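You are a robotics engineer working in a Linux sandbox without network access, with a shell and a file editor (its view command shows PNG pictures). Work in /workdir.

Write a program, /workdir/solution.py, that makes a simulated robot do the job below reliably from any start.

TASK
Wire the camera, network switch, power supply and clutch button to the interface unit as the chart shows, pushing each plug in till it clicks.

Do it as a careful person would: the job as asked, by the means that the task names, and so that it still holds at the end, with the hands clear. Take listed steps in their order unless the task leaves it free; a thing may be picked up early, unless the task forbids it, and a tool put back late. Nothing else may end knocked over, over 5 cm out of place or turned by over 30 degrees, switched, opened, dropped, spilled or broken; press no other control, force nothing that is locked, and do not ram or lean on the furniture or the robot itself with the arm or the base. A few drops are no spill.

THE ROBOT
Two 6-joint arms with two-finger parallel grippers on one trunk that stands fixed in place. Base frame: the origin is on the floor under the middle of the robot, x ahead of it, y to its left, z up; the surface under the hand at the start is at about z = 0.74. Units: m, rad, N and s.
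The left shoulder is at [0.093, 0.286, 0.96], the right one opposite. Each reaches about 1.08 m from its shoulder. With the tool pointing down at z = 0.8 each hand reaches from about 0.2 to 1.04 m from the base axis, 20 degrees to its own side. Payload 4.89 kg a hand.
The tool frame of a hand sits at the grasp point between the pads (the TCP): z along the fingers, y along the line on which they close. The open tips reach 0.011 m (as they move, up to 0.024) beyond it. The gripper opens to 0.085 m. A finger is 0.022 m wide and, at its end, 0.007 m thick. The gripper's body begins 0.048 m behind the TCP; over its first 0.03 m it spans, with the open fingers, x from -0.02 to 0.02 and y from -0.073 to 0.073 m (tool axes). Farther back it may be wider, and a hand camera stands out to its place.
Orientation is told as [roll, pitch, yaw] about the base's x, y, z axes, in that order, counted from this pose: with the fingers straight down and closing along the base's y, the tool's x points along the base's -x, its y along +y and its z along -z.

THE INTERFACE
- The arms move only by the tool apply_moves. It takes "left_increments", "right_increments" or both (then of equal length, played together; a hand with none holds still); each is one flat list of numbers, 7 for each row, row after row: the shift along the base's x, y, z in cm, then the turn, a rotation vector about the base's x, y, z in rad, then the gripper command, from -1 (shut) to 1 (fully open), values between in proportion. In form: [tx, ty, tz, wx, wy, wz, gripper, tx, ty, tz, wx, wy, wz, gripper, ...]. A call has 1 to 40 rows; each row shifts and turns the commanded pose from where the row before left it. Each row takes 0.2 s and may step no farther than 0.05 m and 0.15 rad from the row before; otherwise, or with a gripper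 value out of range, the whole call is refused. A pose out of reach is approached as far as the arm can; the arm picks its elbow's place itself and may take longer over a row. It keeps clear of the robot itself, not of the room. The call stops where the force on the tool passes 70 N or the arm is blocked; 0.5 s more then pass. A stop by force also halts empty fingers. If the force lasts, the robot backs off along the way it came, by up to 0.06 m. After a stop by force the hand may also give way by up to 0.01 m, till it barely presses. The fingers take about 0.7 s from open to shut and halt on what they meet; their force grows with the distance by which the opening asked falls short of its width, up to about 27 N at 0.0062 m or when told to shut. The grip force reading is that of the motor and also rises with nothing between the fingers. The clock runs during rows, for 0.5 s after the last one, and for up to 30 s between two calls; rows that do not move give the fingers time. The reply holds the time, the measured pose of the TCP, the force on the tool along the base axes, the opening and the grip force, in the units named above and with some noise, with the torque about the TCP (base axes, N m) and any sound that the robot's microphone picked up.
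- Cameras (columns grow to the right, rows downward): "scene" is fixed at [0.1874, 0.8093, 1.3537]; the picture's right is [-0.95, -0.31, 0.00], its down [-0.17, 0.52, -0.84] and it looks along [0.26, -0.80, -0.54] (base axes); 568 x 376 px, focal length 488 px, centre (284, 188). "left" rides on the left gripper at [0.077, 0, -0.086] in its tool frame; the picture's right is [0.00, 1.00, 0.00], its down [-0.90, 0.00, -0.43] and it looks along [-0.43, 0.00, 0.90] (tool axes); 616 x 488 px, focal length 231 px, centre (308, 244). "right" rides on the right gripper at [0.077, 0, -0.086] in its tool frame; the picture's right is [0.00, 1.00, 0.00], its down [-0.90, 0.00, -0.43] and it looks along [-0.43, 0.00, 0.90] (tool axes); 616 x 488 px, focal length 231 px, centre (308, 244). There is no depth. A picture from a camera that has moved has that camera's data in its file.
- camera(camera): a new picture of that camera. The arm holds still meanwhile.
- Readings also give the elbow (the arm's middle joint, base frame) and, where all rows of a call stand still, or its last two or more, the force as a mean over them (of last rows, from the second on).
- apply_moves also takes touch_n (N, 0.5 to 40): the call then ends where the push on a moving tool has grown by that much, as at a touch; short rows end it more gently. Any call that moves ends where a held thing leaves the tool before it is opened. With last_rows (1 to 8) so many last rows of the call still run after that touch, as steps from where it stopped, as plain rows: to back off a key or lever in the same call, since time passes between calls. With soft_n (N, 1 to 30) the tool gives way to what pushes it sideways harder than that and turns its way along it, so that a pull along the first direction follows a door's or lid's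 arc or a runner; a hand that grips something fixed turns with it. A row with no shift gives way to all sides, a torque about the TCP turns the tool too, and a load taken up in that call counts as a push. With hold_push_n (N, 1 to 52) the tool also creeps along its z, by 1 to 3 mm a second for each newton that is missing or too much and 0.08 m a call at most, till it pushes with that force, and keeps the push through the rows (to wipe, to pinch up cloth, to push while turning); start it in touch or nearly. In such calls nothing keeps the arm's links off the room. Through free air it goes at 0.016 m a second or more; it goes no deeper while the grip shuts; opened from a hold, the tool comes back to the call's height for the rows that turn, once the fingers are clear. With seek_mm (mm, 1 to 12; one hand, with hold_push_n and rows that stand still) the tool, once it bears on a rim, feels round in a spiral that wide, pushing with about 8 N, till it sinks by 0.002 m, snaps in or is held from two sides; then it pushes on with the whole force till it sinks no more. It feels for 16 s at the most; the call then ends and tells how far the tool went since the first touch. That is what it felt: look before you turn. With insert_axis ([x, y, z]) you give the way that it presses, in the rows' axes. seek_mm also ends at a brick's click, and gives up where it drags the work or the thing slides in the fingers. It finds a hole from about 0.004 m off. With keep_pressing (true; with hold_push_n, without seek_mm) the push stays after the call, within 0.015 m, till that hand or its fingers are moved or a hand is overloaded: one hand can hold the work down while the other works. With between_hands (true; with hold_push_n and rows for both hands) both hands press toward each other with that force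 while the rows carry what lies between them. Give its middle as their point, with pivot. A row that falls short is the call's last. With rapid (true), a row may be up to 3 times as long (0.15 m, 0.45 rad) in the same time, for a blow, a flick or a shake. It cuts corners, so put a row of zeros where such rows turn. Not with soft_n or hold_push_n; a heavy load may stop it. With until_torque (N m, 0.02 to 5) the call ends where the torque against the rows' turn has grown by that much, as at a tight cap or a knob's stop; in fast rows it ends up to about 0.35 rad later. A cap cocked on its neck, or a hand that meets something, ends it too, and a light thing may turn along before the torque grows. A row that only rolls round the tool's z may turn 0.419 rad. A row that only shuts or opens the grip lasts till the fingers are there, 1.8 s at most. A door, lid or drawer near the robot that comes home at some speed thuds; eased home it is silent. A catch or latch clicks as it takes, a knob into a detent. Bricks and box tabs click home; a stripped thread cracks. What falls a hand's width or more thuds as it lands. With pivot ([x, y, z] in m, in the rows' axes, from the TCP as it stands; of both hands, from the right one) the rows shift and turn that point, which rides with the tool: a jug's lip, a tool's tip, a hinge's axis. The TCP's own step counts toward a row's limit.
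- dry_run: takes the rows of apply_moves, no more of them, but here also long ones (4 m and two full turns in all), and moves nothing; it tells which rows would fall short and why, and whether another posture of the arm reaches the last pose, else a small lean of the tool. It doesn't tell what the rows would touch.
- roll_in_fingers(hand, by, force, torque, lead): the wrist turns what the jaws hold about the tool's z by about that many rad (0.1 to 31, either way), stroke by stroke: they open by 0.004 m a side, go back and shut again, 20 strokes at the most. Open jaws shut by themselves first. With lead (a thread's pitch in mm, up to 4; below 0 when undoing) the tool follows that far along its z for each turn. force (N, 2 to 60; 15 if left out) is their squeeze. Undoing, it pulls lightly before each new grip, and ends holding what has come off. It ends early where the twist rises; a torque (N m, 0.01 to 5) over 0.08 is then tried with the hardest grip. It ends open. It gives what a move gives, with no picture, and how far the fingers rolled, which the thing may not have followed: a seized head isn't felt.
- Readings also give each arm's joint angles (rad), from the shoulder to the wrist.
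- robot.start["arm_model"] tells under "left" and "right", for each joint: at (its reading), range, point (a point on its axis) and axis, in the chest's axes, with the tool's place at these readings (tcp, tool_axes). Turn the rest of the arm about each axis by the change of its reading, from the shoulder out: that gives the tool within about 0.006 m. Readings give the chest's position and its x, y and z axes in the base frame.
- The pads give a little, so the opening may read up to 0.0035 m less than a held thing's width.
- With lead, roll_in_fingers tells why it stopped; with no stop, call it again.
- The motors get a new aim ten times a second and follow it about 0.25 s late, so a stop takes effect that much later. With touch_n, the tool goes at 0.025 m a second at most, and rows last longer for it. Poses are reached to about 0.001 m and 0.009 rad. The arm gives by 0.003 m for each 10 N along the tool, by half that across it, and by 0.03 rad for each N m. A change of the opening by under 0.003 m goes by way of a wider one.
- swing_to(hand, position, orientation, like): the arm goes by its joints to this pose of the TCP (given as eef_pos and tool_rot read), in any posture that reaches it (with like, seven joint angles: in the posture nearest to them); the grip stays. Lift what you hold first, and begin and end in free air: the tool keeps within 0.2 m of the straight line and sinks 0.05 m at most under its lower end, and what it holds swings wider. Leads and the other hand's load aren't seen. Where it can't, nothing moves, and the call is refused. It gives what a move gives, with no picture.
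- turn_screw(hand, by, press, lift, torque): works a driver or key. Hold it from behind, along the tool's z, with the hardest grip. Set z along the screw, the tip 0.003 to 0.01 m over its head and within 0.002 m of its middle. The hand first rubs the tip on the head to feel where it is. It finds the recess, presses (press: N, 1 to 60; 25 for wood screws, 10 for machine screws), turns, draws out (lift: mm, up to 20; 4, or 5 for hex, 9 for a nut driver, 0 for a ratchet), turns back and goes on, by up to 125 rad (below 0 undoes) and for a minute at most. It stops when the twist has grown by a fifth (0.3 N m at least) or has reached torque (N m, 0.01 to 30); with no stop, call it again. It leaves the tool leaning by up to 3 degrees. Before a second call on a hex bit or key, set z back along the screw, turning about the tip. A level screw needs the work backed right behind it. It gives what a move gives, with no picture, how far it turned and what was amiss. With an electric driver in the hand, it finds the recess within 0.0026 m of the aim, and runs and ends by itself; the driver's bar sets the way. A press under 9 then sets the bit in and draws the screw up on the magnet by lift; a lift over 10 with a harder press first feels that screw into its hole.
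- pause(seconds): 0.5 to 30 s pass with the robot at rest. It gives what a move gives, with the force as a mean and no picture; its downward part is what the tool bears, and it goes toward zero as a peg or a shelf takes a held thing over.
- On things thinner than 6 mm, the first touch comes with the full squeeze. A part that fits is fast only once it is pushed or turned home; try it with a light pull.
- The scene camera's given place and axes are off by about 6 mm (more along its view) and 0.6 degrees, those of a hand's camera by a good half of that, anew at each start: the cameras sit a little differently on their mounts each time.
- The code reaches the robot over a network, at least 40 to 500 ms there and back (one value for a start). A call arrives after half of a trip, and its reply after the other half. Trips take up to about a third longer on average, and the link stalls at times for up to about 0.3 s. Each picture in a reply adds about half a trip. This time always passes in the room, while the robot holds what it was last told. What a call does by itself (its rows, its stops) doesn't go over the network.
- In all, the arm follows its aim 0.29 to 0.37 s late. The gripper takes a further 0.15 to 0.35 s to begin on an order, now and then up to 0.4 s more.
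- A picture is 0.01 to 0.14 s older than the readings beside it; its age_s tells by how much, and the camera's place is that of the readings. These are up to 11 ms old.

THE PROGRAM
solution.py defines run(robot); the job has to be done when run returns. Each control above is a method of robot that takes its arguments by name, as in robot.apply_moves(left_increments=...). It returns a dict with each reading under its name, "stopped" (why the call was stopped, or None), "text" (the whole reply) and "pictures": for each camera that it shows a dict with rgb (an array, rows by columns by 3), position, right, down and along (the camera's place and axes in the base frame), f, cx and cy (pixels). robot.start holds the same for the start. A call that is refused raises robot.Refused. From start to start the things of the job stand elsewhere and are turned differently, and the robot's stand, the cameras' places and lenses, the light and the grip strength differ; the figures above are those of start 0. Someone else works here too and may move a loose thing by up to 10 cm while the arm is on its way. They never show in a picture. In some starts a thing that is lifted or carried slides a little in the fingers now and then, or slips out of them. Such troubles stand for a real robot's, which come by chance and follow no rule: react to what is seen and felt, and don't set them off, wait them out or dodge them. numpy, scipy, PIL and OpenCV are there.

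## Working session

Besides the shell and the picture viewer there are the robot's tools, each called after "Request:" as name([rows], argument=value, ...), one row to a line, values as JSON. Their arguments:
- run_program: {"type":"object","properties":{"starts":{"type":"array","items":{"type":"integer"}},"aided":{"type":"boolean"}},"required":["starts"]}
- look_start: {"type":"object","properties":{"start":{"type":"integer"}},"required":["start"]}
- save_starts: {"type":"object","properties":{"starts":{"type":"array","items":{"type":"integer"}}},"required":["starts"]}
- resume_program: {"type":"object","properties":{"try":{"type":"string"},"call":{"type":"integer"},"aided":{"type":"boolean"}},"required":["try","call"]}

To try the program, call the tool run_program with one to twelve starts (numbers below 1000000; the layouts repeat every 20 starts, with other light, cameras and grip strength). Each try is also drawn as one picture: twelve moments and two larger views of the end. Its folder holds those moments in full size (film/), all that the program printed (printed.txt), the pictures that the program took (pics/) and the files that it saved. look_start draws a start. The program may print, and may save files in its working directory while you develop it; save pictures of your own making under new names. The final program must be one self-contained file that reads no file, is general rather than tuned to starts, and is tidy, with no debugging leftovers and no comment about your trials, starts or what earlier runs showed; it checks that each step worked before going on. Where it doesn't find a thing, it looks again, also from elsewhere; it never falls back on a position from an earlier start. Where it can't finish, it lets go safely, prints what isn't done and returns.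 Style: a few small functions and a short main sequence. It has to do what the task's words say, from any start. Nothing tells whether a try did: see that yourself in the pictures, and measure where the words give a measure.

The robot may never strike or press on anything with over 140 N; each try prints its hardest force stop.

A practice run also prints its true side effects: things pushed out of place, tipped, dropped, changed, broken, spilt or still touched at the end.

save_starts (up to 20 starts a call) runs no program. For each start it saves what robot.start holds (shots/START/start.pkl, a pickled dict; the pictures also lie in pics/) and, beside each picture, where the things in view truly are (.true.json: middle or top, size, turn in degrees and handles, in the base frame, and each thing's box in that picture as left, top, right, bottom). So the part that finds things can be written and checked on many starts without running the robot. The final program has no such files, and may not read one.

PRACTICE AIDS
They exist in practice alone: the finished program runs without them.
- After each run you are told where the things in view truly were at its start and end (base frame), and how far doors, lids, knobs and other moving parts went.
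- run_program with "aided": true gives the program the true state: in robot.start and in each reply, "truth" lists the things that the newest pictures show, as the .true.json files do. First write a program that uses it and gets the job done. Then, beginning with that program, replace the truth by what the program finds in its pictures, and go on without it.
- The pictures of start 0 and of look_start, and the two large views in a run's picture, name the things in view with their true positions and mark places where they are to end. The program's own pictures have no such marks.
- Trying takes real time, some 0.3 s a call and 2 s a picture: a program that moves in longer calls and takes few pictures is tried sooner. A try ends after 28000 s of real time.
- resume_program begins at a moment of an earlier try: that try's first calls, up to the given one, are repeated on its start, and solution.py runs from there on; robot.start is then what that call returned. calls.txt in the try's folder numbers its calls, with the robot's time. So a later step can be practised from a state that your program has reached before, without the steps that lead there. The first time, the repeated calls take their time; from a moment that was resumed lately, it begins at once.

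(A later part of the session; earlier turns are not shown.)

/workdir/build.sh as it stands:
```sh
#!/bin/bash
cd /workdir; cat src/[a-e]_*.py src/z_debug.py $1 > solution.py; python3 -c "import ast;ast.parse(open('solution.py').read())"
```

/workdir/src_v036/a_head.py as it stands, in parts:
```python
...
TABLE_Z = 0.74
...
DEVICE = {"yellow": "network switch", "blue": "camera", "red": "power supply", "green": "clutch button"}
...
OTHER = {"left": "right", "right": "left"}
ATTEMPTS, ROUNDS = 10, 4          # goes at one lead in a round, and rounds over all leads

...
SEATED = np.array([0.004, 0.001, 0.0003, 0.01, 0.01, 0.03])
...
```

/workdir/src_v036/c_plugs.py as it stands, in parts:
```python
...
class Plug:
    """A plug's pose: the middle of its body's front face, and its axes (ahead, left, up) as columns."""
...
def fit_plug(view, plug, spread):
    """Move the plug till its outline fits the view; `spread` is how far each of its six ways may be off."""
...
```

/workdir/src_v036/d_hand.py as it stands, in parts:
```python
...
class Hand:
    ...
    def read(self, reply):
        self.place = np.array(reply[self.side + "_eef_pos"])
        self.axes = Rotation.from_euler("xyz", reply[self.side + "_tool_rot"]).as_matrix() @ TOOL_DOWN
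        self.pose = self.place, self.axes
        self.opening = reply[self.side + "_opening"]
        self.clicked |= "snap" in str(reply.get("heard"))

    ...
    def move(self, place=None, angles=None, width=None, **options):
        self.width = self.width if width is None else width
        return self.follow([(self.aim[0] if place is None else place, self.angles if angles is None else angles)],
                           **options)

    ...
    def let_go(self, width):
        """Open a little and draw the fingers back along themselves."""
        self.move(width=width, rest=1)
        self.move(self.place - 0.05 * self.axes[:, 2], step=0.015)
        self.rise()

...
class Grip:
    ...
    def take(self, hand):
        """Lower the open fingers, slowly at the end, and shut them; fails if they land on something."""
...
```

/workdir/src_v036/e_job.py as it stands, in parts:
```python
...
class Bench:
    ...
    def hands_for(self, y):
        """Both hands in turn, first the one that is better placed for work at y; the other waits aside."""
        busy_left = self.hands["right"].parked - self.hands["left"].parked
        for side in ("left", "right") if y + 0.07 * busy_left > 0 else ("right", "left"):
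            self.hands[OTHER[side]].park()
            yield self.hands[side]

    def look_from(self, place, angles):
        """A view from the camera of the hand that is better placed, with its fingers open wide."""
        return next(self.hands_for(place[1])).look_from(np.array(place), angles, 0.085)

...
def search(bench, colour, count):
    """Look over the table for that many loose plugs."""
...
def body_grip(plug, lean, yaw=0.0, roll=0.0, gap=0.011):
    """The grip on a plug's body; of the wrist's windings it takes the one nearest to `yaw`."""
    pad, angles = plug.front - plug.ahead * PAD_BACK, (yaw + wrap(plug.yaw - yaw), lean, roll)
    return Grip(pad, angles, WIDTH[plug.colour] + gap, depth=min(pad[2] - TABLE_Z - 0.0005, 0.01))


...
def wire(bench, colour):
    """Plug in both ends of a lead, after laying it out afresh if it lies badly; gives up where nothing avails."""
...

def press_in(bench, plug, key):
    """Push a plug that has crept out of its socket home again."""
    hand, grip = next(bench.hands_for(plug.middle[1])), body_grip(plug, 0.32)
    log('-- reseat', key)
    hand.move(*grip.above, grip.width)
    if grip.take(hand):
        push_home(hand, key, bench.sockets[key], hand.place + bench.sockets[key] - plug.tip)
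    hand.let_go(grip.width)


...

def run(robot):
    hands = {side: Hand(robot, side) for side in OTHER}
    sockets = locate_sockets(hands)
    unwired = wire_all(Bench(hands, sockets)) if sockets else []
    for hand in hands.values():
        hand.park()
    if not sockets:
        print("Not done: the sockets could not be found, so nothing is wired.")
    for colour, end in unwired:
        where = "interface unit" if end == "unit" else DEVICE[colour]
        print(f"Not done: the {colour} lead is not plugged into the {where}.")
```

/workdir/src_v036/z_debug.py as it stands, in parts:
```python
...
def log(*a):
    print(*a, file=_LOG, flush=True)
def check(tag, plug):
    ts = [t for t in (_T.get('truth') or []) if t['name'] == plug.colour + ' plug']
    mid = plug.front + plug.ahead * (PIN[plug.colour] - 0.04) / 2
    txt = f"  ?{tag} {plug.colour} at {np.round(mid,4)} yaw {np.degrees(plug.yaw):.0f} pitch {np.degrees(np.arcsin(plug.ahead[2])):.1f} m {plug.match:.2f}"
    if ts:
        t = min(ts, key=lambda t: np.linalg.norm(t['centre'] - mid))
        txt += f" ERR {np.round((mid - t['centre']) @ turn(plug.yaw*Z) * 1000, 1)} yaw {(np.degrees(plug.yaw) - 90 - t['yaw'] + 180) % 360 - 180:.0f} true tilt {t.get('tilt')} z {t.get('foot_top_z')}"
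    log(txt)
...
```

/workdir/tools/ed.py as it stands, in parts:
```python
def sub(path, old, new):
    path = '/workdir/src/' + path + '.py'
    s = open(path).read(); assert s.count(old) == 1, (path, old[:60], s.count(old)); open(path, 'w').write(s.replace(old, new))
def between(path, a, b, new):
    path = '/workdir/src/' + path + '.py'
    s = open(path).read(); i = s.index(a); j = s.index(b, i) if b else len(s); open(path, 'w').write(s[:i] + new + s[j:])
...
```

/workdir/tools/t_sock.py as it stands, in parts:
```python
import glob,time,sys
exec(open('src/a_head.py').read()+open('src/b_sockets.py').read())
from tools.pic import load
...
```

```bash
cd /workdir && ls runs/029_start65/pics | tail -8; grep -n -B3 -A8 "inspect ('green', 'unit')" runs/029_start65/log.txt | cut -c1-200; python3 tools/brief.py 029 | grep '^65'; grep -n -A30 "===== ('green', 'unit')" runs/029_start65/log.txt | cut -c1-300 | tail -32; cat tools/pmm.py
```

```text
831-#639 PIC144 left
832-inspect ('red', 'unit') 0.89 [ 0.5129 -0.0153  0.0058]
833-inspect ('yellow', 'unit') 0.89 [-1.7042  0.4417  0.007 ]
834:inspect ('green', 'unit') 0.91 [-3.6526  0.2652 -0.0029]
835-inspect ('blue', 'unit') 0.0 [0. 0. 0.]
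836-#640 t1706/2446 l n9 [0.6433, 0.349, 0.9727] [0.0, 0.203, -0.002] F [0.13, 0.54, -0.04] op 0.0851 
837-#641 PIC145 left
838-inspect ('yellow', 'device') 0.9 [-0.2584  0.0283  0.0095]
839-#642 t1708/2449 l n5 [0.6451, 0.2401, 0.9758] [0.0, 0.203, -0.002] F [-0.13, -0.98, 0.38] op 0.0851 
840-#643 PIC146 left
841-inspect ('blue', 'unit') 0.0 [0. 0. 0.]
842-#644 t1712/2453 l n10 [0.6422, -0.0392, 0.9759] [0.0, 0.203, -0.002] F [0.14, -0.25, 0.09] op 0.0851 
--
1032-#802 PIC194 left
1033-inspect ('red', 'unit') 0.88 [ 0.9883  0.0304 -0.0069]
1034-inspect ('yellow', 'unit') 0.88 [-1.8613  0.4849  0.0078]
1035:inspect ('green', 'unit') 0.0 [0. 0. 0.]
1036-#803 t2241/3143 l n9 [0.6429, 0.3495, 0.9716] [0.005, 0.197, 0.005] F [-0.13, 0.83, 0.21] op 0.085 
1037-#804 PIC195 left
1038-inspect ('yellow', 'device') 0.89 [0.1305 0.2643 0.0108]
1039-#805 t2244/3146 l n5 [0.6428, 0.239, 0.971] [0.007, 0.197, 0.007] F [0.22, -1.05, -0.14] op 0.085 
1040-#806 PIC196 left
1041:inspect ('green', 'unit') 0.0 [0. 0. 0.]
1042-#807 t2247/3149 l n10 [0.6429, -0.0398, 0.9722] [0.007, 0.197, 0.007] F [-0.12, -0.62, 0.3] op 0.085 
1043-#808 PIC197 left
1044:inspect ('green', 'unit') 0.0 [0. 0. 0.]
1045-STATE 808 {'sockets': {('red', 'unit'): [0.61437, 0.02188, 0.77988], ('green', 'unit'): [0.61449, 0.07388, 0.77977], ('blue', 'unit'): [0.61435, 0.12583, 0.77981], ('yellow', 'unit'): [0.61435, 0
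1046-#809 t2250/3153 l n8 [0.4944, 0.1002, 0.9567] [0.002, 0.0, 0.005] F [-0.62, 0.43, -0.24] op 0.085 
1047-#810 PIC198 left
1048-#811 t2257/3163 l n13 [0.4186, 0.6004, 1.0486] [-0.002, -0.002, 0.005] F [0.3, -0.1, 0.6] op 0.085 
1049-#812 t2261/3167 r n16 [0.5171, -0.0968, 0.937] [0.0, -0.007, 0.012] F [0.35, 0.7, -0.34] op 0.0852 
1050-#813 PIC199 right
1051-#814 t2269/3177 r n14 [0.423, -0.5981, 1.0489] [0.005, -0.009, 0.012] F [-0.3, -0.4, 0.1] op 0.0852 
1052-#815 t2272/3180 l n11 [0.516, 0.2973, 0.9456] [0.002, 0.0, 0.005] F [0.72, -0.73, -0.29] op 0.085 
65 |Y: Pu21 x tx tx tx tok Pd25 lost31 R! Pd35 ok |B: Pu39 ok lost45 POP#190 R Pd49 OOR#209 lost55 R0 lost60 R0 lost65 R0 |R: L Pu72 ok Pd76 lost82 R Pd86 ok |G: L Pu94 ok Pd98 lost104 R lost110 R lost116 R lost122 R lost128 R lost134 R lost140 R STOP#634 low0.0 low0.0 low0.0 |B: lost151 lost155 lost159 |G: lost163 R lost169 R lost175 R POP#760 lost181 R0 lost186 R0 lost191 R0 low0.0 low0.0 low0.0 |B: lost201 lost205 lost209 |G: lost213 lost217 lost221 |B: lost228 lost232 lost236 |G: lost240 lost244 lost248
543:===== ('green', 'unit') ('left', array([-1.607,  0.1  ,  0.   ]))
544-#395 t950/1352 l n18 [0.4769, 0.0916, 0.903] [-0.002, -0.092, -1.609] F [-0.4, 0.2, -0.7] op 0.0251 
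545-#396 t952/1353 l n5 [0.4752, 0.0917, 0.8172] [0.0, -0.098, -1.608] F [0.27, -0.04, -0.14] op 0.0251 
546-#397 PIC95 left
547-  ?close green at [0.4775 0.0837 0.747 ] yaw -92 pitch -0.1 m 0.92 ERR [ 1.4 -1.5 -2. ] yaw 1 true tilt 79 z [0.737, 0.761]
548-#398 t954/1356 l n2 [0.4753, 0.0908, 0.7909] [0.0, -0.098, -1.608] F [-0.4, -0.8, -0.6] op 0.0251 
549-#399 t954/1357 l n1 [0.4776, 0.0911, 0.7875] [0.0, -0.098, -1.608] F [0.3, -0.6, -0.1] op 0.0251 
550-#400 t957/1358 l n9 [0.4782, 0.0905, 0.7652] [0.0, -0.098, -1.608] F [-0.5, -0.9, 0.0] op 0.0251 {'touch_n': 4}
551-#401 t959/1360 l n2 [0.4781, 0.0905, 0.7652] [0.0, -0.098, -1.608] F [0.02, -0.3, -0.02] op 0.0142 
552- 0.0142
553-#402 t960/1362 l n4 [0.4786, 0.0898, 0.795] [0.0, -0.098, -1.608] F [0.6, -0.5, 0.6] op 0.0142 
554-#403 t964/1369 l n15 [0.5511, 0.0738, 0.8403] [0.002, -0.1, 0.002] F [0.1, -0.1, -1.0] op 0.0142 
555-#404 t966/1371 l n3 [0.5521, 0.0748, 0.7899] [0.004, -0.1, 0.002] F [-0.3, 0.1, 0.4] op 0.0142 
556-#405 PIC96 left
557-  ?carried green at [0.559  0.0749 0.7717] yaw 0 pitch 0.0 m 0.00 ERR [ 1.  -0.1 -3.3] yaw 0 true tilt 78 z [0.762, 0.787]
558-  ?fit green at [0.5594 0.0747 0.7718] yaw -1 pitch -7.4 m 0.90 ERR [ 1.4 -0.3 -3.2] yaw -1 true tilt 78 z [0.762, 0.787]
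559-slip [ 0.0002 -0.0006 -0.0034] 0.12841006004727354
560-#406 t968/1376 l n3 [0.5725, 0.0737, 0.7955] [-0.002, -0.264, 0.0] F [-0.5, -0.6, 1.0] op 0.0142 
561-#407 t969/1377 l n1 [0.5724, 0.075, 0.7954] [-0.002, -0.264, 0.0] F [0.1, 0.1, 0.2] op 0.0142 
562-#408 t971/1380 l n6 [0.5825, 0.0742, 0.7958] [-0.005, -0.261, -0.001] F [-1.8, -2.9, 0.7] op 0.0142 {'touch_n': 6}
563-#409 t974/1384 l n9 [0.5933, 0.074, 0.7957] [-0.005, -0.261, -0.001] F [-2.8, -2.0, -0.8] op 0.0142 {'touch_n': 17} heard: snap stopped in row 9 (left hand): the force on the tool changed by as much as was asked; the commanded pose now li
564-depth [ 0.016  -0.0005  0.0003] snap
565-#410 t975/1385 l n2 [0.5935, 0.0754, 0.7954] [-0.005, -0.261, 0.0] F [-0.28, -0.92, -0.36] op 0.0255 
566-#411 t977/1386 l n4 [0.5801, 0.0768, 0.8434] [-0.005, -0.261, -0.001] F [0.5, 0.0, -0.1] op 0.0255 
567-#412 t978/1387 l n2 [0.5704, 0.0764, 0.9005] [-0.005, -0.261, -0.001] F [0.0, -0.2, -0.1] op 0.0255 
568-STATE 412 {'sockets': {('red', 'unit'): [0.61437, 0.02188, 0.77988], ('green', 'unit'): [0.61449, 0.07388, 0.77977], ('blue', 'unit'): [0.61435, 0.12583, 0.77981], ('yellow', 'unit'): [0.61435, 0.17786, 0.77988], ('yellow', 'device'): [0.61434, 0.29975, 0.77986], ('blue', 'device'): [0.61452, 0.
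569-#413 t980/1388 l n5 [0.4962, 0.1016, 0.9615] [0.004, -0.002, 0.005] F [-0.6, 0.13, -0.02] op 0.0852 
570-#414 PIC97 left
571-  ?survey green at [0.4168 0.0547 0.747 ] yaw -74 pitch -0.0 m 0.92 ERR [-1. -1.  0.] yaw -0 true tilt 90 z [0.739, 0.756]
572-  bend [0.4162 0.0566 0.747 ] -3.7500000000000036 0.0
573-===== found green 1 of 1
"""python3 tools/pmm.py RUN cols scale start:pic ... -> v/a.png"""
import sys
sys.path.insert(0, '/workdir')
from tools.pm import pics
from PIL import Image, ImageDraw
run, cols, scale = sys.argv[1], int(sys.argv[2]), float(sys.argv[3]); ims = []
for a in sys.argv[4:]:
    s, n = a.split(':'); im = Image.open(pics(f'{run}_start{s}')[int(n.rstrip('ct')) - 1]).convert('RGB')
    im = im.crop((154, 170, 462, 414) if n.endswith('c') else (100, 40, 516, 370) if n.endswith('t') else (0, 0, *im.size))
    im = im.resize((int(616 * scale), int(488 * scale)), Image.LANCZOS); ImageDraw.Draw(im).text((4, 4), a, fill=(255, 255, 255)); ims.append(im)
w, h = ims[0].size
out = Image.new('RGB', (w * min(cols, len(ims)), h * ((len(ims) + cols - 1) // cols)))
for k, im in enumerate(ims): out.paste(im, (w * (k % cols), h * (k // cols)))
out.save('/workdir/v/a.png')ls: cannot access 'runs/029_start65/pics': No such file or directory
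```

```bash
cd /workdir && cat tools/ed.py && PYTHONPATH=. python3 - <<'E'
from tools.ed import *
between(J,'def press_in(','def run(robot):','''def press_in(bench, plug):
    """Grip a plug that stands out of its socket, and push it in as far as it goes."""
    hand, grip = next(bench.hands_for(plug.middle[1])), body_grip(plug, 0.32)
    log('-- reseat', plug.colour, plug.front)
    hand.move(grip.place + [-0.05, 0, 0.19], grip.angles, grip.width)
    if grip.take(hand):
        hand.move(hand.place + 0.014 * X, step=0.002, touch_n=14)
    hand.let_go(grip.width)


def inspect(bench, pressed):
    """Look at the seated plugs, at doubtful ones from elsewhere too; strikes off lost ones and gives loose ones."""
    doubtful = {key: Plug(key[0], bench.sockets[key]) for key in bench.seated}
    for y, reach in ((-0.25, 0.125), (0, 0.125), (0.25, 0.125), (0.14, 0.2), (-0.14, 0.2)):
        keys = [key for key in doubtful if abs(bench.sockets[key][1] - bench.middle_y - y) < reach]
        if keys:
            view = bench.look_from((bench.face_x + 0.03, bench.middle_y + y, TABLE_Z + 0.235), (0, -0.2, 0))
        for key in keys:
            doubtful[key] = seen = fit_plug(view, Plug(key[0], bench.sockets[key]), SEATED)
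            log('inspect', key, round(seen.match, 2), (seen.front - bench.sockets[key]) * 1000)
            check('seated', seen)
            if seen.match > 0.6 and bench.sockets[key][0] - seen.front[0] < SEEN_GAP[key in pressed]:
                del doubtful[key]
    loose = {key: plug for key, plug in doubtful.items() if plug.match > 0.6}
    bench.seated -= doubtful.keys() - loose.keys()
    return loose


def wire_all(bench):
    """Wire every lead, the inner one of each side first; gives the sockets that are left without a firm plug."""
    loose, pressed = {}, set()
    for _ in range(ROUNDS):
        for key, plug in loose.items():
            press_in(bench, plug)
            pressed.add(key)
        for colour in DEVICE:
            wire(bench, colour)
        loose = inspect(bench, pressed)
        unwired = [key for key in bench.sockets if key not in bench.seated or key in loose]
        if not unwired:
            break
    return unwired


''')
sub('src/a_head.py','''ATTEMPTS, ROUNDS = 10, 4 ''','''SEEN_GAP = (0.001, 0.004)         # how far out a seated plug may seem, before and after it is pressed in again
ATTEMPTS, ROUNDS = 10, 4 ''')
E
tail -75 src/e_job.py; echo 'SEEN_GAP = (-0.01, 0.004)' > exp/force_press.py; ./build.sh exp/force_press.py
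```

```text
def sub(path, old, new):
    path = '/workdir/src/' + path + '.py'
    s = open(path).read(); assert s.count(old) == 1, (path, old[:60], s.count(old)); open(path, 'w').write(s.replace(old, new))
def between(path, a, b, new):
    path = '/workdir/src/' + path + '.py'
    s = open(path).read(); i = s.index(a); j = s.index(b, i) if b else len(s); open(path, 'w').write(s[:i] + new + s[j:])
A, B, C, D, J = 'a_head', 'b_sockets', 'c_plugs', 'd_hand', 'e_job'
    lifted, idle = False, 0
    for attempt in range(ATTEMPTS):
        keys = [(colour, end) for end in ("unit", "device") if (colour, end) not in bench.seated]
        if not keys or idle == 3:
            return
        state(bench)
        found, unplugged = search(bench, colour, len(keys)), len(keys) == 2
        plugs = sorted(found, key=lambda plug: -suits_unit(bench, plug, found))
        log('===== found', colour, len(plugs), 'of', len(keys))
        if unplugged and not lifted and any(lies_badly(bench, plug) for plug in plugs):
            lifted = any(move_lead(bench, lifts(bench, plug)) for plug in plugs)
            if lifted:
                continue
        if any(plug_if_free(bench, plug, key) for plug, key in zip(plugs, keys)):
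            continue
        if not draw_clear(bench, plugs, tangled=unplugged and attempt % 3 == 2):
            ways = [lifts(bench, plug) for plug in plugs] if unplugged else [reels(bench, colour)]
            idle += not any(move_lead(bench, way) for way in ways)


def press_in(bench, plug):
    """Grip a plug that stands out of its socket, and push it in as far as it goes."""
    hand, grip = next(bench.hands_for(plug.middle[1])), body_grip(plug, 0.32)
    log('-- reseat', plug.colour, plug.front)
    hand.move(grip.place + [-0.05, 0, 0.19], grip.angles, grip.width)
    if grip.take(hand):
        hand.move(hand.place + 0.014 * X, step=0.002, touch_n=14)
    hand.let_go(grip.width)


def inspect(bench, pressed):
    """Look at the seated plugs, at doubtful ones from elsewhere too; strikes off lost ones and gives loose ones."""
    doubtful = {key: Plug(key[0], bench.sockets[key]) for key in bench.seated}
    for y, reach in ((-0.25, 0.125), (0, 0.125), (0.25, 0.125), (0.14, 0.2), (-0.14, 0.2)):
        keys = [key for key in doubtful if abs(bench.sockets[key][1] - bench.middle_y - y) < reach]
        if keys:
            view = bench.look_from((bench.face_x + 0.03, bench.middle_y + y, TABLE_Z + 0.235), (0, -0.2, 0))
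        for key in keys:
            doubtful[key] = seen = fit_plug(view, Plug(key[0], bench.sockets[key]), SEATED)
            log('inspect', key, round(seen.match, 2), (seen.front - bench.sockets[key]) * 1000)
            check('seated', seen)
            if seen.match > 0.6 and bench.sockets[key][0] - seen.front[0] < SEEN_GAP[key in pressed]:
                del doubtful[key]
    loose = {key: plug for key, plug in doubtful.items() if plug.match > 0.6}
    bench.seated -= doubtful.keys() - loose.keys()
    return loose


def wire_all(bench):
    """Wire every lead, the inner one of each side first; gives the sockets that are left without a firm plug."""
    loose, pressed = {}, set()
    for _ in range(ROUNDS):
        for key, plug in loose.items():
            press_in(bench, plug)
            pressed.add(key)
        for colour in DEVICE:
            wire(bench, colour)
        loose = inspect(bench, pressed)
        unwired = [key for key in bench.sockets if key not in bench.seated or key in loose]
        if not unwired:
            break
    return unwired


def run(robot):
    hands = {side: Hand(robot, side) for side in OTHER}
    sockets = locate_sockets(hands)
    unwired = wire_all(Bench(hands, sockets)) if sockets else []
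    for hand in hands.values():
        hand.park()
    if not sockets:
        print("Not done: the sockets could not be found, so nothing is wired.")
    for colour, end in unwired:
        where = "interface unit" if end == "unit" else DEVICE[colour]
        print(f"Not done: the {colour} lead is not plugged into the {where}.")
Traceback (most recent call last):
  File "<stdin>", line 47, in <module>
  File "/workdir/tools/ed.py", line 3, in sub
    s = open(path).read(); assert s.count(old) == 1, (path, old[:60], s.count(old)); open(path, 'w').write(s.replace(old, new))
        ~~~~^^^^^^
FileNotFoundError: [Errno 2] No such file or directory: '/workdir/src/src/a_head.py.py'
```

```bash
cd /workdir && PYTHONPATH=. python3 - <<'E'
from tools.ed import *
sub(A,'''ATTEMPTS, ROUNDS = 10, 4 ''','''SEEN_GAP = (0.001, 0.004)         # how far out a seated plug may seem, before and after it is pressed in again
ATTEMPTS, ROUNDS = 10, 4 ''')
sub(J,'''            doubtful[key] = seen = fit_plug(view, Plug(key[0], bench.sockets[key]), SEATED)
''','''            seen = fit_plug(view, Plug(key[0], bench.sockets[key]), SEATED)
            doubtful[key] = max(doubtful[key], seen, key=lambda plug: plug.match)
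''')
E
./build.sh exp/force_press.py; tail -3 solution.py; grep -n SEEN_GAP solution.py
```

```text
    return q @ self.axes[:, :2].T + self.axes[:, 2]
View.rays = _rays
SEEN_GAP = (-0.01, 0.004)
36:SEEN_GAP = (0.001, 0.004)         # how far out a seated plug may seem, before and after it is pressed in again
1091:            if seen.match > 0.6 and bench.sockets[key][0] - seen.front[0] < SEEN_GAP[key in pressed]:
1179:SEEN_GAP = (-0.01, 0.004)
```

Request:
run_program(starts=[214,240,241,243,245,248], aided=true)

```text
start 214: the program ran to its end; ended at 901 s after 434 calls; force stops 0; side effects: none; picture: runs/038_start214/film.png
truly, at the start (base frame, m): blue lead middle [0.406, -0.269, 0.742]; blue plug middle [0.472, -0.12, 0.747], turned -15.0 degrees; blue plug middle [0.424, -0.107, 0.747], turned -15.0 degrees; yellow lead middle [0.593, -0.291, 0.743]; yellow plug middle [0.603, -0.156, 0.747], turned 7.0 degrees; yellow plug middle [0.553, -0.161, 0.747], turned 7.0 degrees; red lead middle [0.503, 0.283, 0.743]; red plug middle [0.508, 0.15, 0.747], turned 172.0 degrees; red plug middle [0.459, 0.157, 0.747], turned 172.0 degrees; green lead middle [0.597, 0.232, 0.743]; green plug middle [0.608, 0.063, 0.747], turned 156.0 degrees; green plug middle [0.562, 0.084, 0.747], turned 156.0 degrees
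truly, at the end (base frame, m): blue lead middle [0.508, 0.173, 0.756]; blue plug middle [0.649, 0.026, 0.78], turned -91.0 degrees; blue plug middle [0.65, 0.325, 0.78], turned -90.0 degrees; yellow lead middle [0.523, 0.136, 0.758]; yellow plug middle [0.651, 0.078, 0.78], turned -90.0 degrees; yellow plug middle [0.651, 0.2, 0.78], turned -90.0 degrees; red lead middle [0.522, -0.135, 0.759]; red plug middle [0.65, -0.078, 0.78], turned -90.0 degrees; red plug middle [0.65, -0.2, 0.78], turned -90.0 degrees; green lead middle [0.508, -0.185, 0.759]; green plug middle [0.652, -0.026, 0.78], turned -90.0 degrees; green plug middle [0.652, -0.325, 0.78], turned -90.0 degrees; new pinion middle [0.5, -0.65, 0.751], turned -90.0 degrees; toothed slide middle [0.475, -0.751, 0.76], turned -90.0 degrees; thumb nut middle [0.63, -0.58, 0.747], turned -90.0 degrees; thumb nut middle [0.63, -0.64, 0.747], turned -90.0 degrees

start 240: the program ran to its end; ended at 816 s after 400 calls; force stops 0; side effects: none; picture: runs/038_start240/film.png
truly, at the start (base frame, m): blue lead middle [0.416, -0.094, 0.743]; blue plug middle [0.387, 0.067, 0.747], turned 19.0 degrees; blue plug middle [0.339, 0.05, 0.747], turned 19.0 degrees; yellow lead middle [0.495, -0.057, 0.743]; yellow plug middle [0.499, 0.078, 0.747], turned 9.0 degrees; yellow plug middle [0.449, 0.071, 0.747], turned 9.0 degrees; red lead middle [0.376, 0.28, 0.743]; red plug middle [0.391, 0.147, 0.747], turned 176.0 degrees; red plug middle [0.341, 0.151, 0.747], turned 176.0 degrees; green lead middle [0.5, 0.353, 0.743]; green plug middle [0.539, 0.191, 0.747], turned -175.0 degrees; green plug middle [0.489, 0.187, 0.747], turned -175.0 degrees; light switch rocker middle [0.985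, 0.35, 1.123], turned to 7.0 degrees (shut -7.0, open 7.0); wiring chart middle [0.837, 0.067, 0.873], turned -84.0 degrees
truly, at the end (base frame, m): blue lead middle [0.408, 0.273, 0.755]; blue plug middle [0.55, 0.126, 0.78], turned -90.0 degrees; blue plug middle [0.549, 0.425, 0.781], turned -90.0 degrees; yellow lead middle [0.422, 0.236, 0.76]; yellow plug middle [0.552, 0.178, 0.78], turned -90.0 degrees; yellow plug middle [0.552, 0.3, 0.78], turned -90.0 degrees; red lead middle [0.422, -0.039, 0.758]; red plug middle [0.55, 0.022, 0.781], turned -91.0 degrees; red plug middle [0.55, -0.1, 0.78], turned -90.0 degrees; green lead middle [0.407, -0.071, 0.757]; green plug middle [0.552, 0.074, 0.78], turned -90.0 degrees; green plug middle [0.552, -0.225, 0.78], turned -90.0 degrees; toothed slide middle [0.375, -0.651, 0.76], turned -90.0 degrees; new pinion middle [0.4, -0.55, 0.751], turned -90.0 degrees; thumb nut middle [0.53, -0.54, 0.747], turned -90.0 degrees; thumb nut middle [0.53, -0.48, 0.747], turned -90.0 degrees
truly, parts that move: light switch rocker turns from -7 (shut) to 7 (open) degrees: 7 at the start, 7 to 7 on the way, 7 at the end

start 241: the program ran to its end; ended at 810 s after 386 calls; force stops 0; side effects: none; picture: runs/038_start241/film.png
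truly, at the start (base frame, m): blue lead middle [0.33, -0.316, 0.743]; blue plug middle [0.321, -0.153, 0.747], turned 12.0 degrees; blue plug middle [0.272, -0.163, 0.747], turned 12.0 degrees; yellow lead middle [0.453, -0.258, 0.743]; yellow plug middle [0.463, -0.123, 0.747], turned 6.0 degrees; yellow plug middle [0.413, -0.128, 0.747], turned 6.0 degrees; red lead middle [0.257, 0.122, 0.743]; red plug middle [0.316, 0.003, 0.747], turned -164.0 degrees; red plug middle [0.268, -0.011, 0.747], turned -164.0 degrees; green lead middle [0.322, 0.149, 0.743]; green plug middle [0.412, 0.01, 0.747], turned -156.0 degrees; green plug middle [0.366, -0.011, 0.747], turned -156.0 degrees; wiring chart middle [0.783, -0.171, 0.873], turned -92.0 degrees
truly, at the end (base frame, m): blue lead middle [0.358, 0.172, 0.755]; blue plug middle [0.499, 0.026, 0.78], turned -92.0 degrees; blue plug middle [0.499, 0.325, 0.78], turned -90.0 degrees; yellow lead middle [0.373, 0.13, 0.76]; yellow plug middle [0.501, 0.078, 0.78], turned -90.0 degrees; yellow plug middle [0.502, 0.2, 0.78], turned -90.0 degrees; red lead middle [0.373, -0.144, 0.764]; red plug middle [0.5, -0.2, 0.78], turned 90.0 degrees; red plug middle [0.5, -0.078, 0.781], turned 89.0 degrees; green lead middle [0.358, -0.175, 0.762]; green plug middle [0.502, -0.325, 0.78], turned 90.0 degrees; green plug middle [0.502, -0.026, 0.78], turned 90.0 degrees; thumb nut middle [0.48, -0.58, 0.747], turned -90.0 degrees; thumb nut middle [0.48, -0.64, 0.747], turned -90.0 degrees; new pinion middle [0.35, -0.65, 0.751], turned -90.0 degrees; gear cover middle [0.58, -0.59, 0.76], turned -90.0 degrees

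start 243: the program ran to its end; ended at 701 s after 401 calls; force stops 0; side effects: none; picture: runs/038_start243/film.png
truly, at the start (base frame, m): blue lead middle [0.309, -0.261, 0.743]; blue plug middle [0.341, -0.101, 0.747], turned -3.0 degrees; blue plug middle [0.291, -0.099, 0.747], turned -3.0 degrees; yellow lead middle [0.374, -0.14, 0.743]; yellow plug middle [0.389, -0.028, 0.747], turned -26.0 degrees; yellow plug middle [0.344, -0.006, 0.747], turned -26.0 degrees; red lead middle [0.291, 0.229, 0.743]; red plug middle [0.309, 0.096, 0.747], turned 177.0 degrees; red plug middle [0.259, 0.099, 0.747], turned 177.0 degrees; green lead middle [0.391, 0.328, 0.743]; green plug middle [0.447, 0.171, 0.747], turned -169.0 degrees; green plug middle [0.397, 0.162, 0.747], turned -169.0 degrees; wiring chart middle [0.818, 0.023, 0.873], turned -88.0 degrees
truly, at the end (base frame, m): blue lead middle [0.358, 0.225, 0.756]; blue plug middle [0.5, 0.076, 0.78], turned -90.0 degrees; blue plug middle [0.5, 0.375, 0.78], turned -90.0 degrees; yellow lead middle [0.384, 0.156, 0.757]; yellow plug middle [0.502, 0.128, 0.78], turned -90.0 degrees; yellow plug middle [0.501, 0.25, 0.78], turned -90.0 degrees; red lead middle [0.372, -0.087, 0.762]; red plug middle [0.5, -0.15, 0.78], turned 90.0 degrees; red plug middle [0.5, -0.028, 0.78], turned 90.0 degrees; green lead middle [0.357, -0.121, 0.757]; green plug middle [0.502, 0.024, 0.78], turned -90.0 degrees; green plug middle [0.502, -0.275, 0.78], turned -90.0 degrees; thumb nut middle [0.48, -0.59, 0.747], turned -90.0 degrees; new pinion middle [0.35, -0.6, 0.751], turned -90.0 degrees; thumb nut middle [0.48, -0.53, 0.747], turned -90.0 degrees; toothed slide middle [0.325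, -0.701, 0.76], turned -90.0 degrees

start 245: the program ran to its end; ended at 696 s after 396 calls; force stops 0; side effects: none; picture: runs/038_start245/film.png
truly, at the start (base frame, m): blue lead middle [0.366, -0.222, 0.743]; blue plug middle [0.425, -0.069, 0.747], turned -12.0 degrees; blue plug middle [0.376, -0.059, 0.747], turned -12.0 degrees; yellow lead middle [0.557, -0.173, 0.743]; yellow plug middle [0.541, -0.037, 0.747], turned 22.0 degrees; yellow plug middle [0.494, -0.056, 0.747], turned 22.0 degrees; red lead middle [0.377, 0.229, 0.743]; red plug middle [0.414, 0.1, 0.747], turned -175.0 degrees; red plug middle [0.364, 0.095, 0.747], turned -175.0 degrees; green lead middle [0.446, 0.396, 0.743]; green plug middle [0.558, 0.274, 0.747], turned -146.0 degrees; green plug middle [0.516, 0.246, 0.747], turned -146.0 degrees
truly, at the end (base frame, m): blue lead middle [0.458, 0.274, 0.754]; blue plug middle [0.6, 0.126, 0.78], turned -90.0 degrees; blue plug middle [0.6, 0.425, 0.78], turned -90.0 degrees; yellow lead middle [0.49, 0.233, 0.761]; yellow plug middle [0.601, 0.178, 0.78], turned -91.0 degrees; yellow plug middle [0.602, 0.3, 0.78], turned -90.0 degrees; red lead middle [0.473, -0.033, 0.757]; red plug middle [0.6, 0.022, 0.78], turned -90.0 degrees; red plug middle [0.6, -0.1, 0.78], turned -89.0 degrees; green lead middle [0.458, -0.072, 0.757]; green plug middle [0.602, 0.074, 0.78], turned -90.0 degrees; green plug middle [0.602, -0.225, 0.78], turned -90.0 degrees; toothed slide middle [0.425, -0.651, 0.76], turned -90.0 degrees; new pinion middle [0.45, -0.55, 0.751], turned -90.0 degrees; thumb nut middle [0.58, -0.54, 0.747], turned -90.0 degrees; toothed slide middle [0.435, -0.769, 0.76], turned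 90.0 degrees

start 248: the program ran to its end; ended at 690 s after 384 calls; force stops 0; side effects: none; picture: runs/038_start248/film.png
truly, at the start (base frame, m): blue lead middle [0.29, -0.259, 0.743]; blue plug middle [0.348, -0.106, 0.747], turned -12.0 degrees; blue plug middle [0.299, -0.096, 0.747], turned -12.0 degrees; yellow lead middle [0.46, -0.09, 0.743]; yellow plug middle [0.476, 0.044, 0.747], turned 4.0 degrees; yellow plug middle [0.426, 0.041, 0.747], turned 4.0 degrees; red lead middle [0.268, 0.226, 0.743]; red plug middle [0.34, 0.113, 0.747], turned -158.0 degrees; red plug middle [0.293, 0.094, 0.747], turned -158.0 degrees; green lead middle [0.399, 0.344, 0.743]; green plug middle [0.484, 0.202, 0.747], turned -158.0 degrees; green plug middle [0.437, 0.183, 0.747], turned -158.0 degrees; wiring chart middle [0.783, -0.089, 0.873], turned -96.0 degrees
truly, at the end (base frame, m): blue lead middle [0.358, 0.22, 0.755]; blue plug middle [0.499, 0.076, 0.78], turned -90.0 degrees; blue plug middle [0.5, 0.375, 0.78], turned -90.0 degrees; yellow lead middle [0.372, 0.194, 0.758]; yellow plug middle [0.502, 0.128, 0.78], turned -90.0 degrees; yellow plug middle [0.502, 0.25, 0.78], turned -90.0 degrees; red lead middle [0.372, -0.089, 0.763]; red plug middle [0.5, -0.15, 0.78], turned 90.0 degrees; red plug middle [0.5, -0.028, 0.78], turned 90.0 degrees; green lead middle [0.357, -0.119, 0.755]; green plug middle [0.502, 0.024, 0.78], turned -90.0 degrees; green plug middle [0.502, -0.275, 0.78], turned -90.0 degrees; thumb nut middle [0.48, -0.59, 0.747], turned -90.0 degrees; new pinion middle [0.35, -0.6, 0.751], turned -90.0 degrees; thumb nut middle [0.48, -0.53, 0.747], turned -90.0 degrees; toothed slide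 middle [0.325, -0.701, 0.76], turned -90.0 degrees
```

```bash
cd /workdir; python3 tools/brief.py 038; for s in 214 240 241 243 245 248; do echo "== $s"; grep -E "touch_n': 14" runs/038_start$s/log.txt | cut -c1-170; done | head -60; awk '/-- reseat/{c++} c==1||c==2' runs/038_start240/log.txt | cut -c1-170 | head -30
```

```text
214 |Y: Pru21 ok Pd25 ok |B: L Pu33 ok Pd37 ok |R: L Pu45 ok Pd49 ok |G: L Bu57 Pd58 ok Bu62 d Pu66 ok RESEAT RESEAT RESEAT RESEAT RESEAT RESEAT RESEAT RESEAT
240 |Y: Pu21 ok Bd25 d Pd29 ok |B: Pu33 ok Pd37 ok |R: L Pu45 ok Pd49 ok |G: L Pu57 ok Pd61 ok RESEAT RESEAT RESEAT RESEAT RESEAT RESEAT RESEAT RESEAT
241 |Y: Pru21 ok Pd25 ok |B: Pu29 ok Pd33 ok |R: L Pu41 ok Pd45 ok |G: L Pu53 ok Pd57 ok RESEAT RESEAT RESEAT RESEAT RESEAT RESEAT RESEAT RESEAT
243 |Y: Pu21 ok Pd25 ok |B: Pu29 ok Pd33 ok |R: L Pu41 ok Pd45 ok |G: L Pu53 ok Pd57 ok RESEAT RESEAT RESEAT RESEAT RESEAT RESEAT RESEAT RESEAT
245 |Y: Pu21 ok Pd25 ok |B: L Pu33 ok Pd37 ok |R: L Pu45 ok Pd49 ok |G: L Pu57 ok Pd61 ok RESEAT RESEAT RESEAT RESEAT RESEAT RESEAT RESEAT RESEAT
248 |Y: Bu21 Pd22 ok Pu26 ok |B: Pu30 ok Pd34 ok |R: L Pu42 ok Pd46 ok |G: L Pu54 ok Pd58 ok RESEAT RESEAT RESEAT RESEAT RESEAT RESEAT RESEAT RESEAT
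== 214
#348 t720/1115 r n7 [0.6417, -0.2002, 0.7962] [0.002, -0.311, 0.001] F [0.7, 0.3, 0.7] op 0.0142 {'touch_n': 14} stopped in row 5 (right hand): the force on the tool chan
#357 t738/1130 r n7 [0.6427, -0.0262, 0.796] [0.0, -0.323, 0.002] F [-1.3, 1.3, 3.0] op 0.014 {'touch_n': 14} stopped in row 5 (right hand): the force on the tool changed
#370 t764/1152 l n7 [0.6417, 0.0775, 0.7969] [0.005, -0.314, 0.0] F [-0.1, 0.7, 0.2] op 0.0179 {'touch_n': 14} stopped in row 5 (left hand): the force on the tool changed
#381 t788/1173 r n7 [0.6425, -0.0782, 0.7958] [0.0, -0.318, 0.003] F [-1.0, 0.6, -0.3] op 0.0138 {'touch_n': 14} stopped in row 4 (right hand): the force on the tool chan
#391 t810/1190 l n8 [0.6443, 0.3251, 0.7969] [0.005, -0.318, -0.006] F [-0.1, -1.4, 0.2] op 0.018 {'touch_n': 14} stopped in row 4 (left hand): the force on the tool chan
#400 t828/1203 l n7 [0.6423, 0.0265, 0.7973] [-0.003, -0.316, -0.005] F [-1.3, -1.9, -0.2] op 0.0181 {'touch_n': 14} stopped in row 4 (left hand): the force on the tool c
#411 t851/1220 r n8 [0.6434, -0.325, 0.798] [0.002, -0.31, -0.005] F [-0.8, -0.9, 2.2] op 0.0139 {'touch_n': 14} stopped in row 5 (right hand): the force on the tool chan
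#422 t874/1237 l n8 [0.6423, 0.1994, 0.7968] [0.009, -0.319, 0.0] F [-1.0, 4.1, 0.6] op 0.0181 {'touch_n': 14} stopped in row 5 (left hand): the force on the tool changed
== 240
#323 t658/1020 r n8 [0.5438, -0.1002, 0.7958] [0.005, -0.316, 0.0] F [-2.0, 3.1, 1.3] op 0.0139 {'touch_n': 14} stopped in row 4 (right hand): the force on the tool chang
#333 t681/1038 l n8 [0.5444, 0.0735, 0.7958] [0.003, -0.304, 0.0] F [-0.9, 0.7, 1.1] op 0.0135 {'touch_n': 14} stopped in row 5 (left hand): the force on the tool changed
#342 t698/1053 l n8 [0.5443, 0.0225, 0.7962] [-0.002, -0.326, -0.012] F [-2.3, 0.1, -0.6] op 0.0142 {'touch_n': 14} stopped in row 4 (left hand): the force on the tool ch
#350 t714/1066 l n7 [0.5417, 0.1255, 0.796] [0.004, -0.318, -0.007] F [-0.4, 0.5, -0.2] op 0.018 {'touch_n': 14} stopped in row 5 (left hand): the force on the tool chang
#359 t730/1080 l n8 [0.5421, 0.178, 0.7978] [-0.002, -0.319, -0.004] F [-2.2, 2.5, 0.3] op 0.0179 {'touch_n': 14} stopped in row 5 (left hand): the force on the tool chan
#369 t752/1095 r n7 [0.5437, -0.225, 0.7961] [-0.003, -0.326, -0.007] F [-1.5, 1.4, 1.0] op 0.0139 {'touch_n': 14} stopped in row 5 (right hand): the force on the tool ch
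#380 t774/1114 l n7 [0.5412, 0.4251, 0.7967] [-0.001, -0.321, -0.005] F [-1.4, -0.1, 0.0] op 0.0181 {'touch_n': 14} stopped in row 5 (left hand): the force on the tool ch
#388 t790/1127 l n8 [0.5428, 0.2998, 0.7952] [0.003, -0.325, -0.003] F [-2.3, 0.3, -0.6] op 0.0179 {'touch_n': 14} stopped in row 5 (left hand): the force on the tool cha
== 241
#310 t658/1024 l n8 [0.4919, 0.0781, 0.7956] [0.002, -0.321, -0.003] F [0.1, -1.5, 0.2] op 0.018 {'touch_n': 14} stopped in row 5 (left hand): the force on the tool chang
#319 t676/1041 l n8 [0.4924, 0.1999, 0.7948] [-0.003, -0.325, 0.005] F [-0.8, -0.8, 0.2] op 0.0179 {'touch_n': 14} stopped in row 5 (left hand): the force on the tool cha
#329 t694/1055 l n7 [0.4904, 0.0265, 0.795] [0.0, -0.312, -0.018] F [-0.5, -0.2, 0.4] op 0.0179 {'touch_n': 14} stopped in row 5 (left hand): the force on the tool change
#338 t711/1071 l n7 [0.4915, -0.0259, 0.7961] [0.0, -0.324, -0.004] F [-0.3, -0.9, -0.1] op 0.0139 {'touch_n': 14} stopped in row 4 (left hand): the force on the tool cha
#347 t730/1089 l n8 [0.4946, 0.3251, 0.7946] [0.0, -0.319, 0.007] F [-0.4, -0.3, -0.2] op 0.0182 {'touch_n': 14} stopped in row 4 (left hand): the force on the tool chang
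#357 t752/1110 r n8 [0.4927, -0.0782, 0.7971] [0.0, -0.321, 0.0] F [-0.9, 0.4, 0.3] op 0.0137 {'touch_n': 14} stopped in row 5 (right hand): the force on the tool changed
#366 t770/1127 r n7 [0.4911, -0.3252, 0.7971] [-0.002, -0.318, -0.004] F [-0.6, -0.6, -0.1] op 0.0139 {'touch_n': 14} stopped in row 4 (right hand): the force on the tool
#375 t788/1140 r n7 [0.4906, -0.2, 0.7948] [-0.002, -0.318, -0.009] F [-0.1, -0.1, -0.3] op 0.014 {'touch_n': 14} stopped in row 5 (right hand): the force on the tool cha
== 243
#321 t554/924 r n7 [0.4909, -0.1502, 0.7967] [0.0, -0.318, 0.004] F [0.0, -1.3, -0.5] op 0.014 {'touch_n': 14} stopped in row 4 (right hand): the force on the tool change
#332 t575/942 l n8 [0.4924, 0.076, 0.7971] [0.0, -0.326, 0.0] F [-0.9, -1.1, 1.9] op 0.0181 {'touch_n': 14} stopped in row 5 (left hand): the force on the tool changed by
#340 t590/954 l n8 [0.4919, 0.2503, 0.7961] [-0.002, -0.312, 0.0] F [-0.2, 0.1, 0.3] op 0.018 {'touch_n': 14} stopped in row 4 (left hand): the force on the tool changed 
#351 t610/973 r n7 [0.4922, -0.275, 0.7954] [-0.004, -0.314, 0.0] F [-0.2, 1.1, -0.1] op 0.014 {'touch_n': 14} stopped in row 4 (right hand): the force on the tool change
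#361 t628/992 l n8 [0.491, 0.3756, 0.7967] [-0.005, -0.314, -0.014] F [-2.2, -3.7, -0.3] op 0.0179 {'touch_n': 14} stopped in row 5 (left hand): the force on the tool cha
#370 t645/1009 l n8 [0.492, 0.1276, 0.7963] [0.007, -0.327, -0.002] F [-0.9, -0.9, 1.9] op 0.0178 {'touch_n': 14} stopped in row 4 (left hand): the force on the tool chan
#380 t662/1025 l n8 [0.4928, -0.0278, 0.7951] [-0.004, -0.314, -0.002] F [0.6, -1.5, -0.6] op 0.0136 {'touch_n': 14} stopped in row 5 (left hand): the force on the tool c
#389 t677/1039 l n7 [0.4915, 0.0235, 0.7957] [0.0, -0.318, 0.005] F [1.0, 0.0, -1.1] op 0.0138 {'touch_n': 14} stopped in row 4 (left hand): the force on the tool changed
== 245
#316 t551/997 l n7 [0.5917, 0.0221, 0.7954] [-0.003, -0.32, -0.003] F [-0.4, -0.8, 0.8] op 0.0136 {'touch_n': 14} stopped in row 4 (left hand): the force on the tool chan
#326 t570/1013 r n7 [0.591, -0.2252, 0.7956] [-0.005, -0.311, 0.004] F [0.1, 0.9, -0.3] op 0.0136 {'touch_n': 14} stopped in row 4 (right hand): the force on the tool cha
#336 t588/1029 l n7 [0.5902, 0.4251, 0.7962] [-0.005, -0.321, 0.003] F [-3.7, -1.8, -0.1] op 0.0178 {'touch_n': 14} stopped in row 4 (left hand): the force on the tool ch
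#346 t608/1046 r n7 [0.5912, -0.1003, 0.7957] [0.004, -0.316, 0.002] F [-1.3, 1.4, -0.1] op 0.0137 {'touch_n': 14} stopped in row 4 (right hand): the force on the tool ch
#356 t627/1060 l n8 [0.5915, 0.2999, 0.7953] [0.0, -0.321, 0.002] F [-0.4, -1.5, 0.3] op 0.0182 {'touch_n': 14} stopped in row 4 (left hand): the force on the tool change
#364 t641/1071 l n8 [0.5917, 0.1781, 0.7958] [0.004, -0.321, -0.011] F [0.4, -0.8, 1.0] op 0.018 {'touch_n': 14} stopped in row 4 (left hand): the force on the tool chang
#375 t657/1086 l n7 [0.5928, 0.0735, 0.7965] [0.004, -0.323, 0.004] F [0.2, -0.4, 0.5] op 0.0135 {'touch_n': 14} stopped in row 4 (left hand): the force on the tool chang
#384 t672/1100 l n7 [0.5914, 0.1259, 0.7963] [-0.003, -0.318, -0.002] F [-0.5, -0.6, -0.2] op 0.0179 {'touch_n': 14} stopped in row 4 (left hand): the force on the tool c
== 248
#307 t544/893 l n7 [0.4911, 0.2495, 0.7952] [0.0, -0.319, 0.002] F [-0.4, 1.1, 0.2] op 0.0181 {'touch_n': 14} stopped in row 5 (left hand): the force on the tool changed 
#316 t560/907 l n8 [0.4917, 0.0761, 0.7948] [0.002, -0.321, -0.004] F [-1.8, 2.9, 0.2] op 0.018 {'touch_n': 14} stopped in row 5 (left hand): the force on the tool change
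#325 t576/922 l n7 [0.4923, 0.3747, 0.7951] [0.0, -0.311, -0.003] F [-0.8, -0.5, 0.3] op 0.0178 {'touch_n': 14} stopped in row 4 (left hand): the force on the tool change
#334 t593/938 l n7 [0.4922, -0.028, 0.7947] [-0.002, -0.318, -0.002] F [-1.0, 0.1, -0.4] op 0.0137 {'touch_n': 14} stopped in row 5 (left hand): the force on the tool cha
#344 t614/957 r n8 [0.4925, -0.1502, 0.7956] [-0.004, -0.321, 0.0] F [-0.1, 1.0, 1.0] op 0.014 {'touch_n': 14} stopped in row 5 (right hand): the force on the tool change
#354 t631/973 r n8 [0.4927, 0.024, 0.7966] [0.002, -0.326, -0.002] F [-1.3, 0.2, 1.0] op 0.0137 {'touch_n': 14} stopped in row 5 (right hand): the force on the tool chang
#362 t647/987 r n8 [0.4929, -0.2753, 0.7963] [0.007, -0.314, 0.003] F [-1.4, 1.6, 1.0] op 0.0142 {'touch_n': 14} stopped in row 5 (right hand): the force on the tool chan
#372 t666/1006 l n7 [0.4906, 0.1278, 0.7957] [0.0, -0.316, -0.007] F [-0.8, -0.3, 0.0] op 0.0181 {'touch_n': 14} stopped in row 4 (left hand): the force on the tool chang
-- reseat red [ 0.5652 -0.1002  0.7801]
#318 t647/1012 r n13 [0.4912, -0.0997, 0.9864] [-0.002, -0.321, -0.003] F [-0.6, -0.5, 0.0] op 0.025 
#319 t650/1015 r n12 [0.5415, -0.0998, 0.8195] [-0.002, -0.321, -0.005] F [-0.3, 0.0, -0.5] op 0.025 
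#320 t651/1015 r n1 [0.543, -0.0998, 0.8178] [0.0, -0.323, -0.006] F [0.6, -0.4, 0.0] op 0.025 
#321 t654/1017 r n9 [0.544, -0.102, 0.7957] [0.0, -0.323, -0.006] F [0.1, -0.4, -0.5] op 0.025 {'touch_n': 4}
#322 t656/1018 r n2 [0.5437, -0.1002, 0.7956] [0.003, -0.323, -0.002] F [-0.25, 3.05, 0.22] op 0.0139 
#323 t658/1020 r n8 [0.5438, -0.1002, 0.7958] [0.005, -0.316, 0.0] F [-2.0, 3.1, 1.3] op 0.0139 {'touch_n': 14} stopped in row 4 (right hand): the force on the tool chang
#324 t659/1021 r n2 [0.5442, -0.1024, 0.7955] [0.0, -0.321, -0.003] F [-0.22, 1.18, 0.46] op 0.0258 
#325 t661/1023 r n4 [0.528, -0.1027, 0.8433] [0.0, -0.321, -0.002] F [-0.4, 0.0, -0.4] op 0.0258 
#326 t662/1024 r n2 [0.5188, -0.1039, 0.8991] [0.0, -0.321, -0.003] F [-0.6, 0.5, -1.3] op 0.0258 
#327 t666/1026 r n14 [0.4187, -0.6013, 1.0507] [-0.003, -0.01, -0.003] F [-0.3, -0.6, -0.5] op 0.0258 
-- reseat green [0.5659 0.0733 0.78  ]
#328 t670/1028 l n14 [0.4939, 0.0767, 0.9829] [0.003, -0.312, 0.002] F [0.4, 0.3, 0.2] op 0.0252 
#329 t673/1030 l n12 [0.5449, 0.0753, 0.816] [0.002, -0.311, 0.002] F [0.9, 0.5, -0.2] op 0.0252 
#330 t674/1031 l n1 [0.5426, 0.0734, 0.817] [0.002, -0.312, 0.002] F [-0.3, -0.2, -0.3] op 0.0252 
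#331 t677/1033 l n9 [0.5444, 0.0732, 0.7955] [0.0, -0.312, 0.002] F [-0.1, -0.7, -0.6] op 0.0252 {'touch_n': 4}
#332 t679/1035 l n2 [0.5442, 0.0737, 0.7953] [0.002, -0.311, 0.002] F [-0.44, 1.39, -0.06] op 0.0139 
#333 t681/1038 l n8 [0.5444, 0.0735, 0.7958] [0.003, -0.304, 0.0] F [-0.9, 0.7, 1.1] op 0.0135 {'touch_n': 14} stopped in row 5 (left hand): the force on the tool changed
#334 t682/1040 l n2 [0.545, 0.0745, 0.7967] [-0.003, -0.31, 0.002] F [0.03, 0.01, -0.3] op 0.0255 
#335 t684/1041 l n4 [0.5287, 0.0743, 0.8452] [-0.003, -0.31, 0.004] F [-0.4, -0.5, -0.6] op 0.0255 
#336 t685/1042 l n2 [0.518, 0.0735, 0.9005] [-0.005, -0.31, 0.002] F [0.1, 0.4, 0.6] op 0.0255 
```

```bash
cd /workdir && python3 - <<'E'
import glob,re,collections,numpy as np
# inspection reading against truth, before and after the press; and the largest forces during the press phase
for d in sorted(glob.glob('runs/038_start*')):
    L=open(d+'/log.txt').read().split('\n'); after=False; res=collections.defaultdict(lambda:[[],[]]); fmax=0
    for i,l in enumerate(L):
        if l.startswith('-- reseat'): after=True
        m=re.match(r"inspect \('(\w+)', '(\w+)'\) ([\d.]+) \[ *(-?[\d.e+-]+)",l)
        if m:
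            e=re.search(r'ERR \[ *(-?[\d.]+)',L[i+1])
            res[m.group(1)[0]+m.group(2)[0]][after].append(round(float(m.group(4)),1))
        if after and l.startswith('#') and ' F [' in l and 'touch_n\': 14' not in l:
            f=np.linalg.norm(eval(re.search(r'F (\[[^\]]*\])',l).group(1))); fmax=max(fmax,f)
    print(d[-3:],round(fmax,1),{k:v for k,v in sorted(res.items())})
E
```

```text
214 2.0 {'bd': [[1.1, 1.0], [1.0]], 'bu': [[1.1, 1.0, 1.8], [1.5]], 'gd': [[1.2, 1.7], [0.8]], 'gu': [[1.5, 1.4, 1.5], [1.2]], 'rd': [[0.5, 0.8], [0.1]], 'ru': [[1.1, 1.3], [0.9]], 'yd': [[-0.4, -0.1], [0.0]], 'yu': [[0.8, 0.7], [0.5]]}
240 3.1 {'bd': [[-1.1, -0.8], [0.2]], 'bu': [[0.1, -0.0, 0.0], [0.5]], 'gd': [[0.4, 1.7], [1.3]], 'gu': [[0.3, 0.5, 0.9], [0.9]], 'rd': [[-0.1, 0.3], [0.3]], 'ru': [[0.5, 0.8], [0.7]], 'yd': [[-0.1, 0.2], [-0.3]], 'yu': [[-0.3, -0.4], [-0.3]]}
241 2.2 {'bd': [[0.4, 0.4], [-0.0]], 'bu': [[-0.2, 1.0, -1.0], [0.0]], 'gd': [[0.5, 0.3], [0.6]], 'gu': [[0.4, 1.6, 0.1], [0.2]], 'rd': [[0.5, 0.3], [0.3]], 'ru': [[0.3, 0.3], [0.4]], 'yd': [[-0.1, 0.0], [-0.2]], 'yu': [[-0.7, 0.1], [-0.3]]}
243 3.0 {'bd': [[0.6, -1.0], [0.3]], 'bu': [[0.8, 1.1, 0.7], [0.8]], 'gd': [[1.5, 0.9], [1.1]], 'gu': [[0.5, 1.1, 1.3], [0.7]], 'rd': [[0.2, 0.7], [0.5]], 'ru': [[0.4, 1.0], [1.1]], 'yd': [[-0.4, -0.4], [-0.0]], 'yu': [[0.4, 0.1], [-0.4]]}
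245 2.2 {'bd': [[-1.9, 0.3], [0.1]], 'bu': [[0.9, 1.2, 1.1], [0.8]], 'gd': [[-0.0, 1.1], [0.2]], 'gu': [[1.2, 1.5, 1.3], [0.9]], 'rd': [[-0.2, -0.2], [-0.0]], 'ru': [[0.9, 0.6], [0.8]], 'yd': [[-0.5, -0.8], [-0.1]], 'yu': [[-0.7, -0.5], [-1.1]]}
248 3.0 {'bd': [[0.8, 0.6], [-0.5]], 'bu': [[0.2, -0.5, 1.0], [0.5]], 'gd': [[0.9, 0.2], [1.0]], 'gu': [[0.2, 0.5, 2.0], [1.6]], 'rd': [[0.6, 0.2], [0.5]], 'ru': [[0.2, 0.7], [0.5]], 'yd': [[-0.4, -0.5], [-0.7]], 'yu': [[0.1, -0.4], [0.2]]}
```

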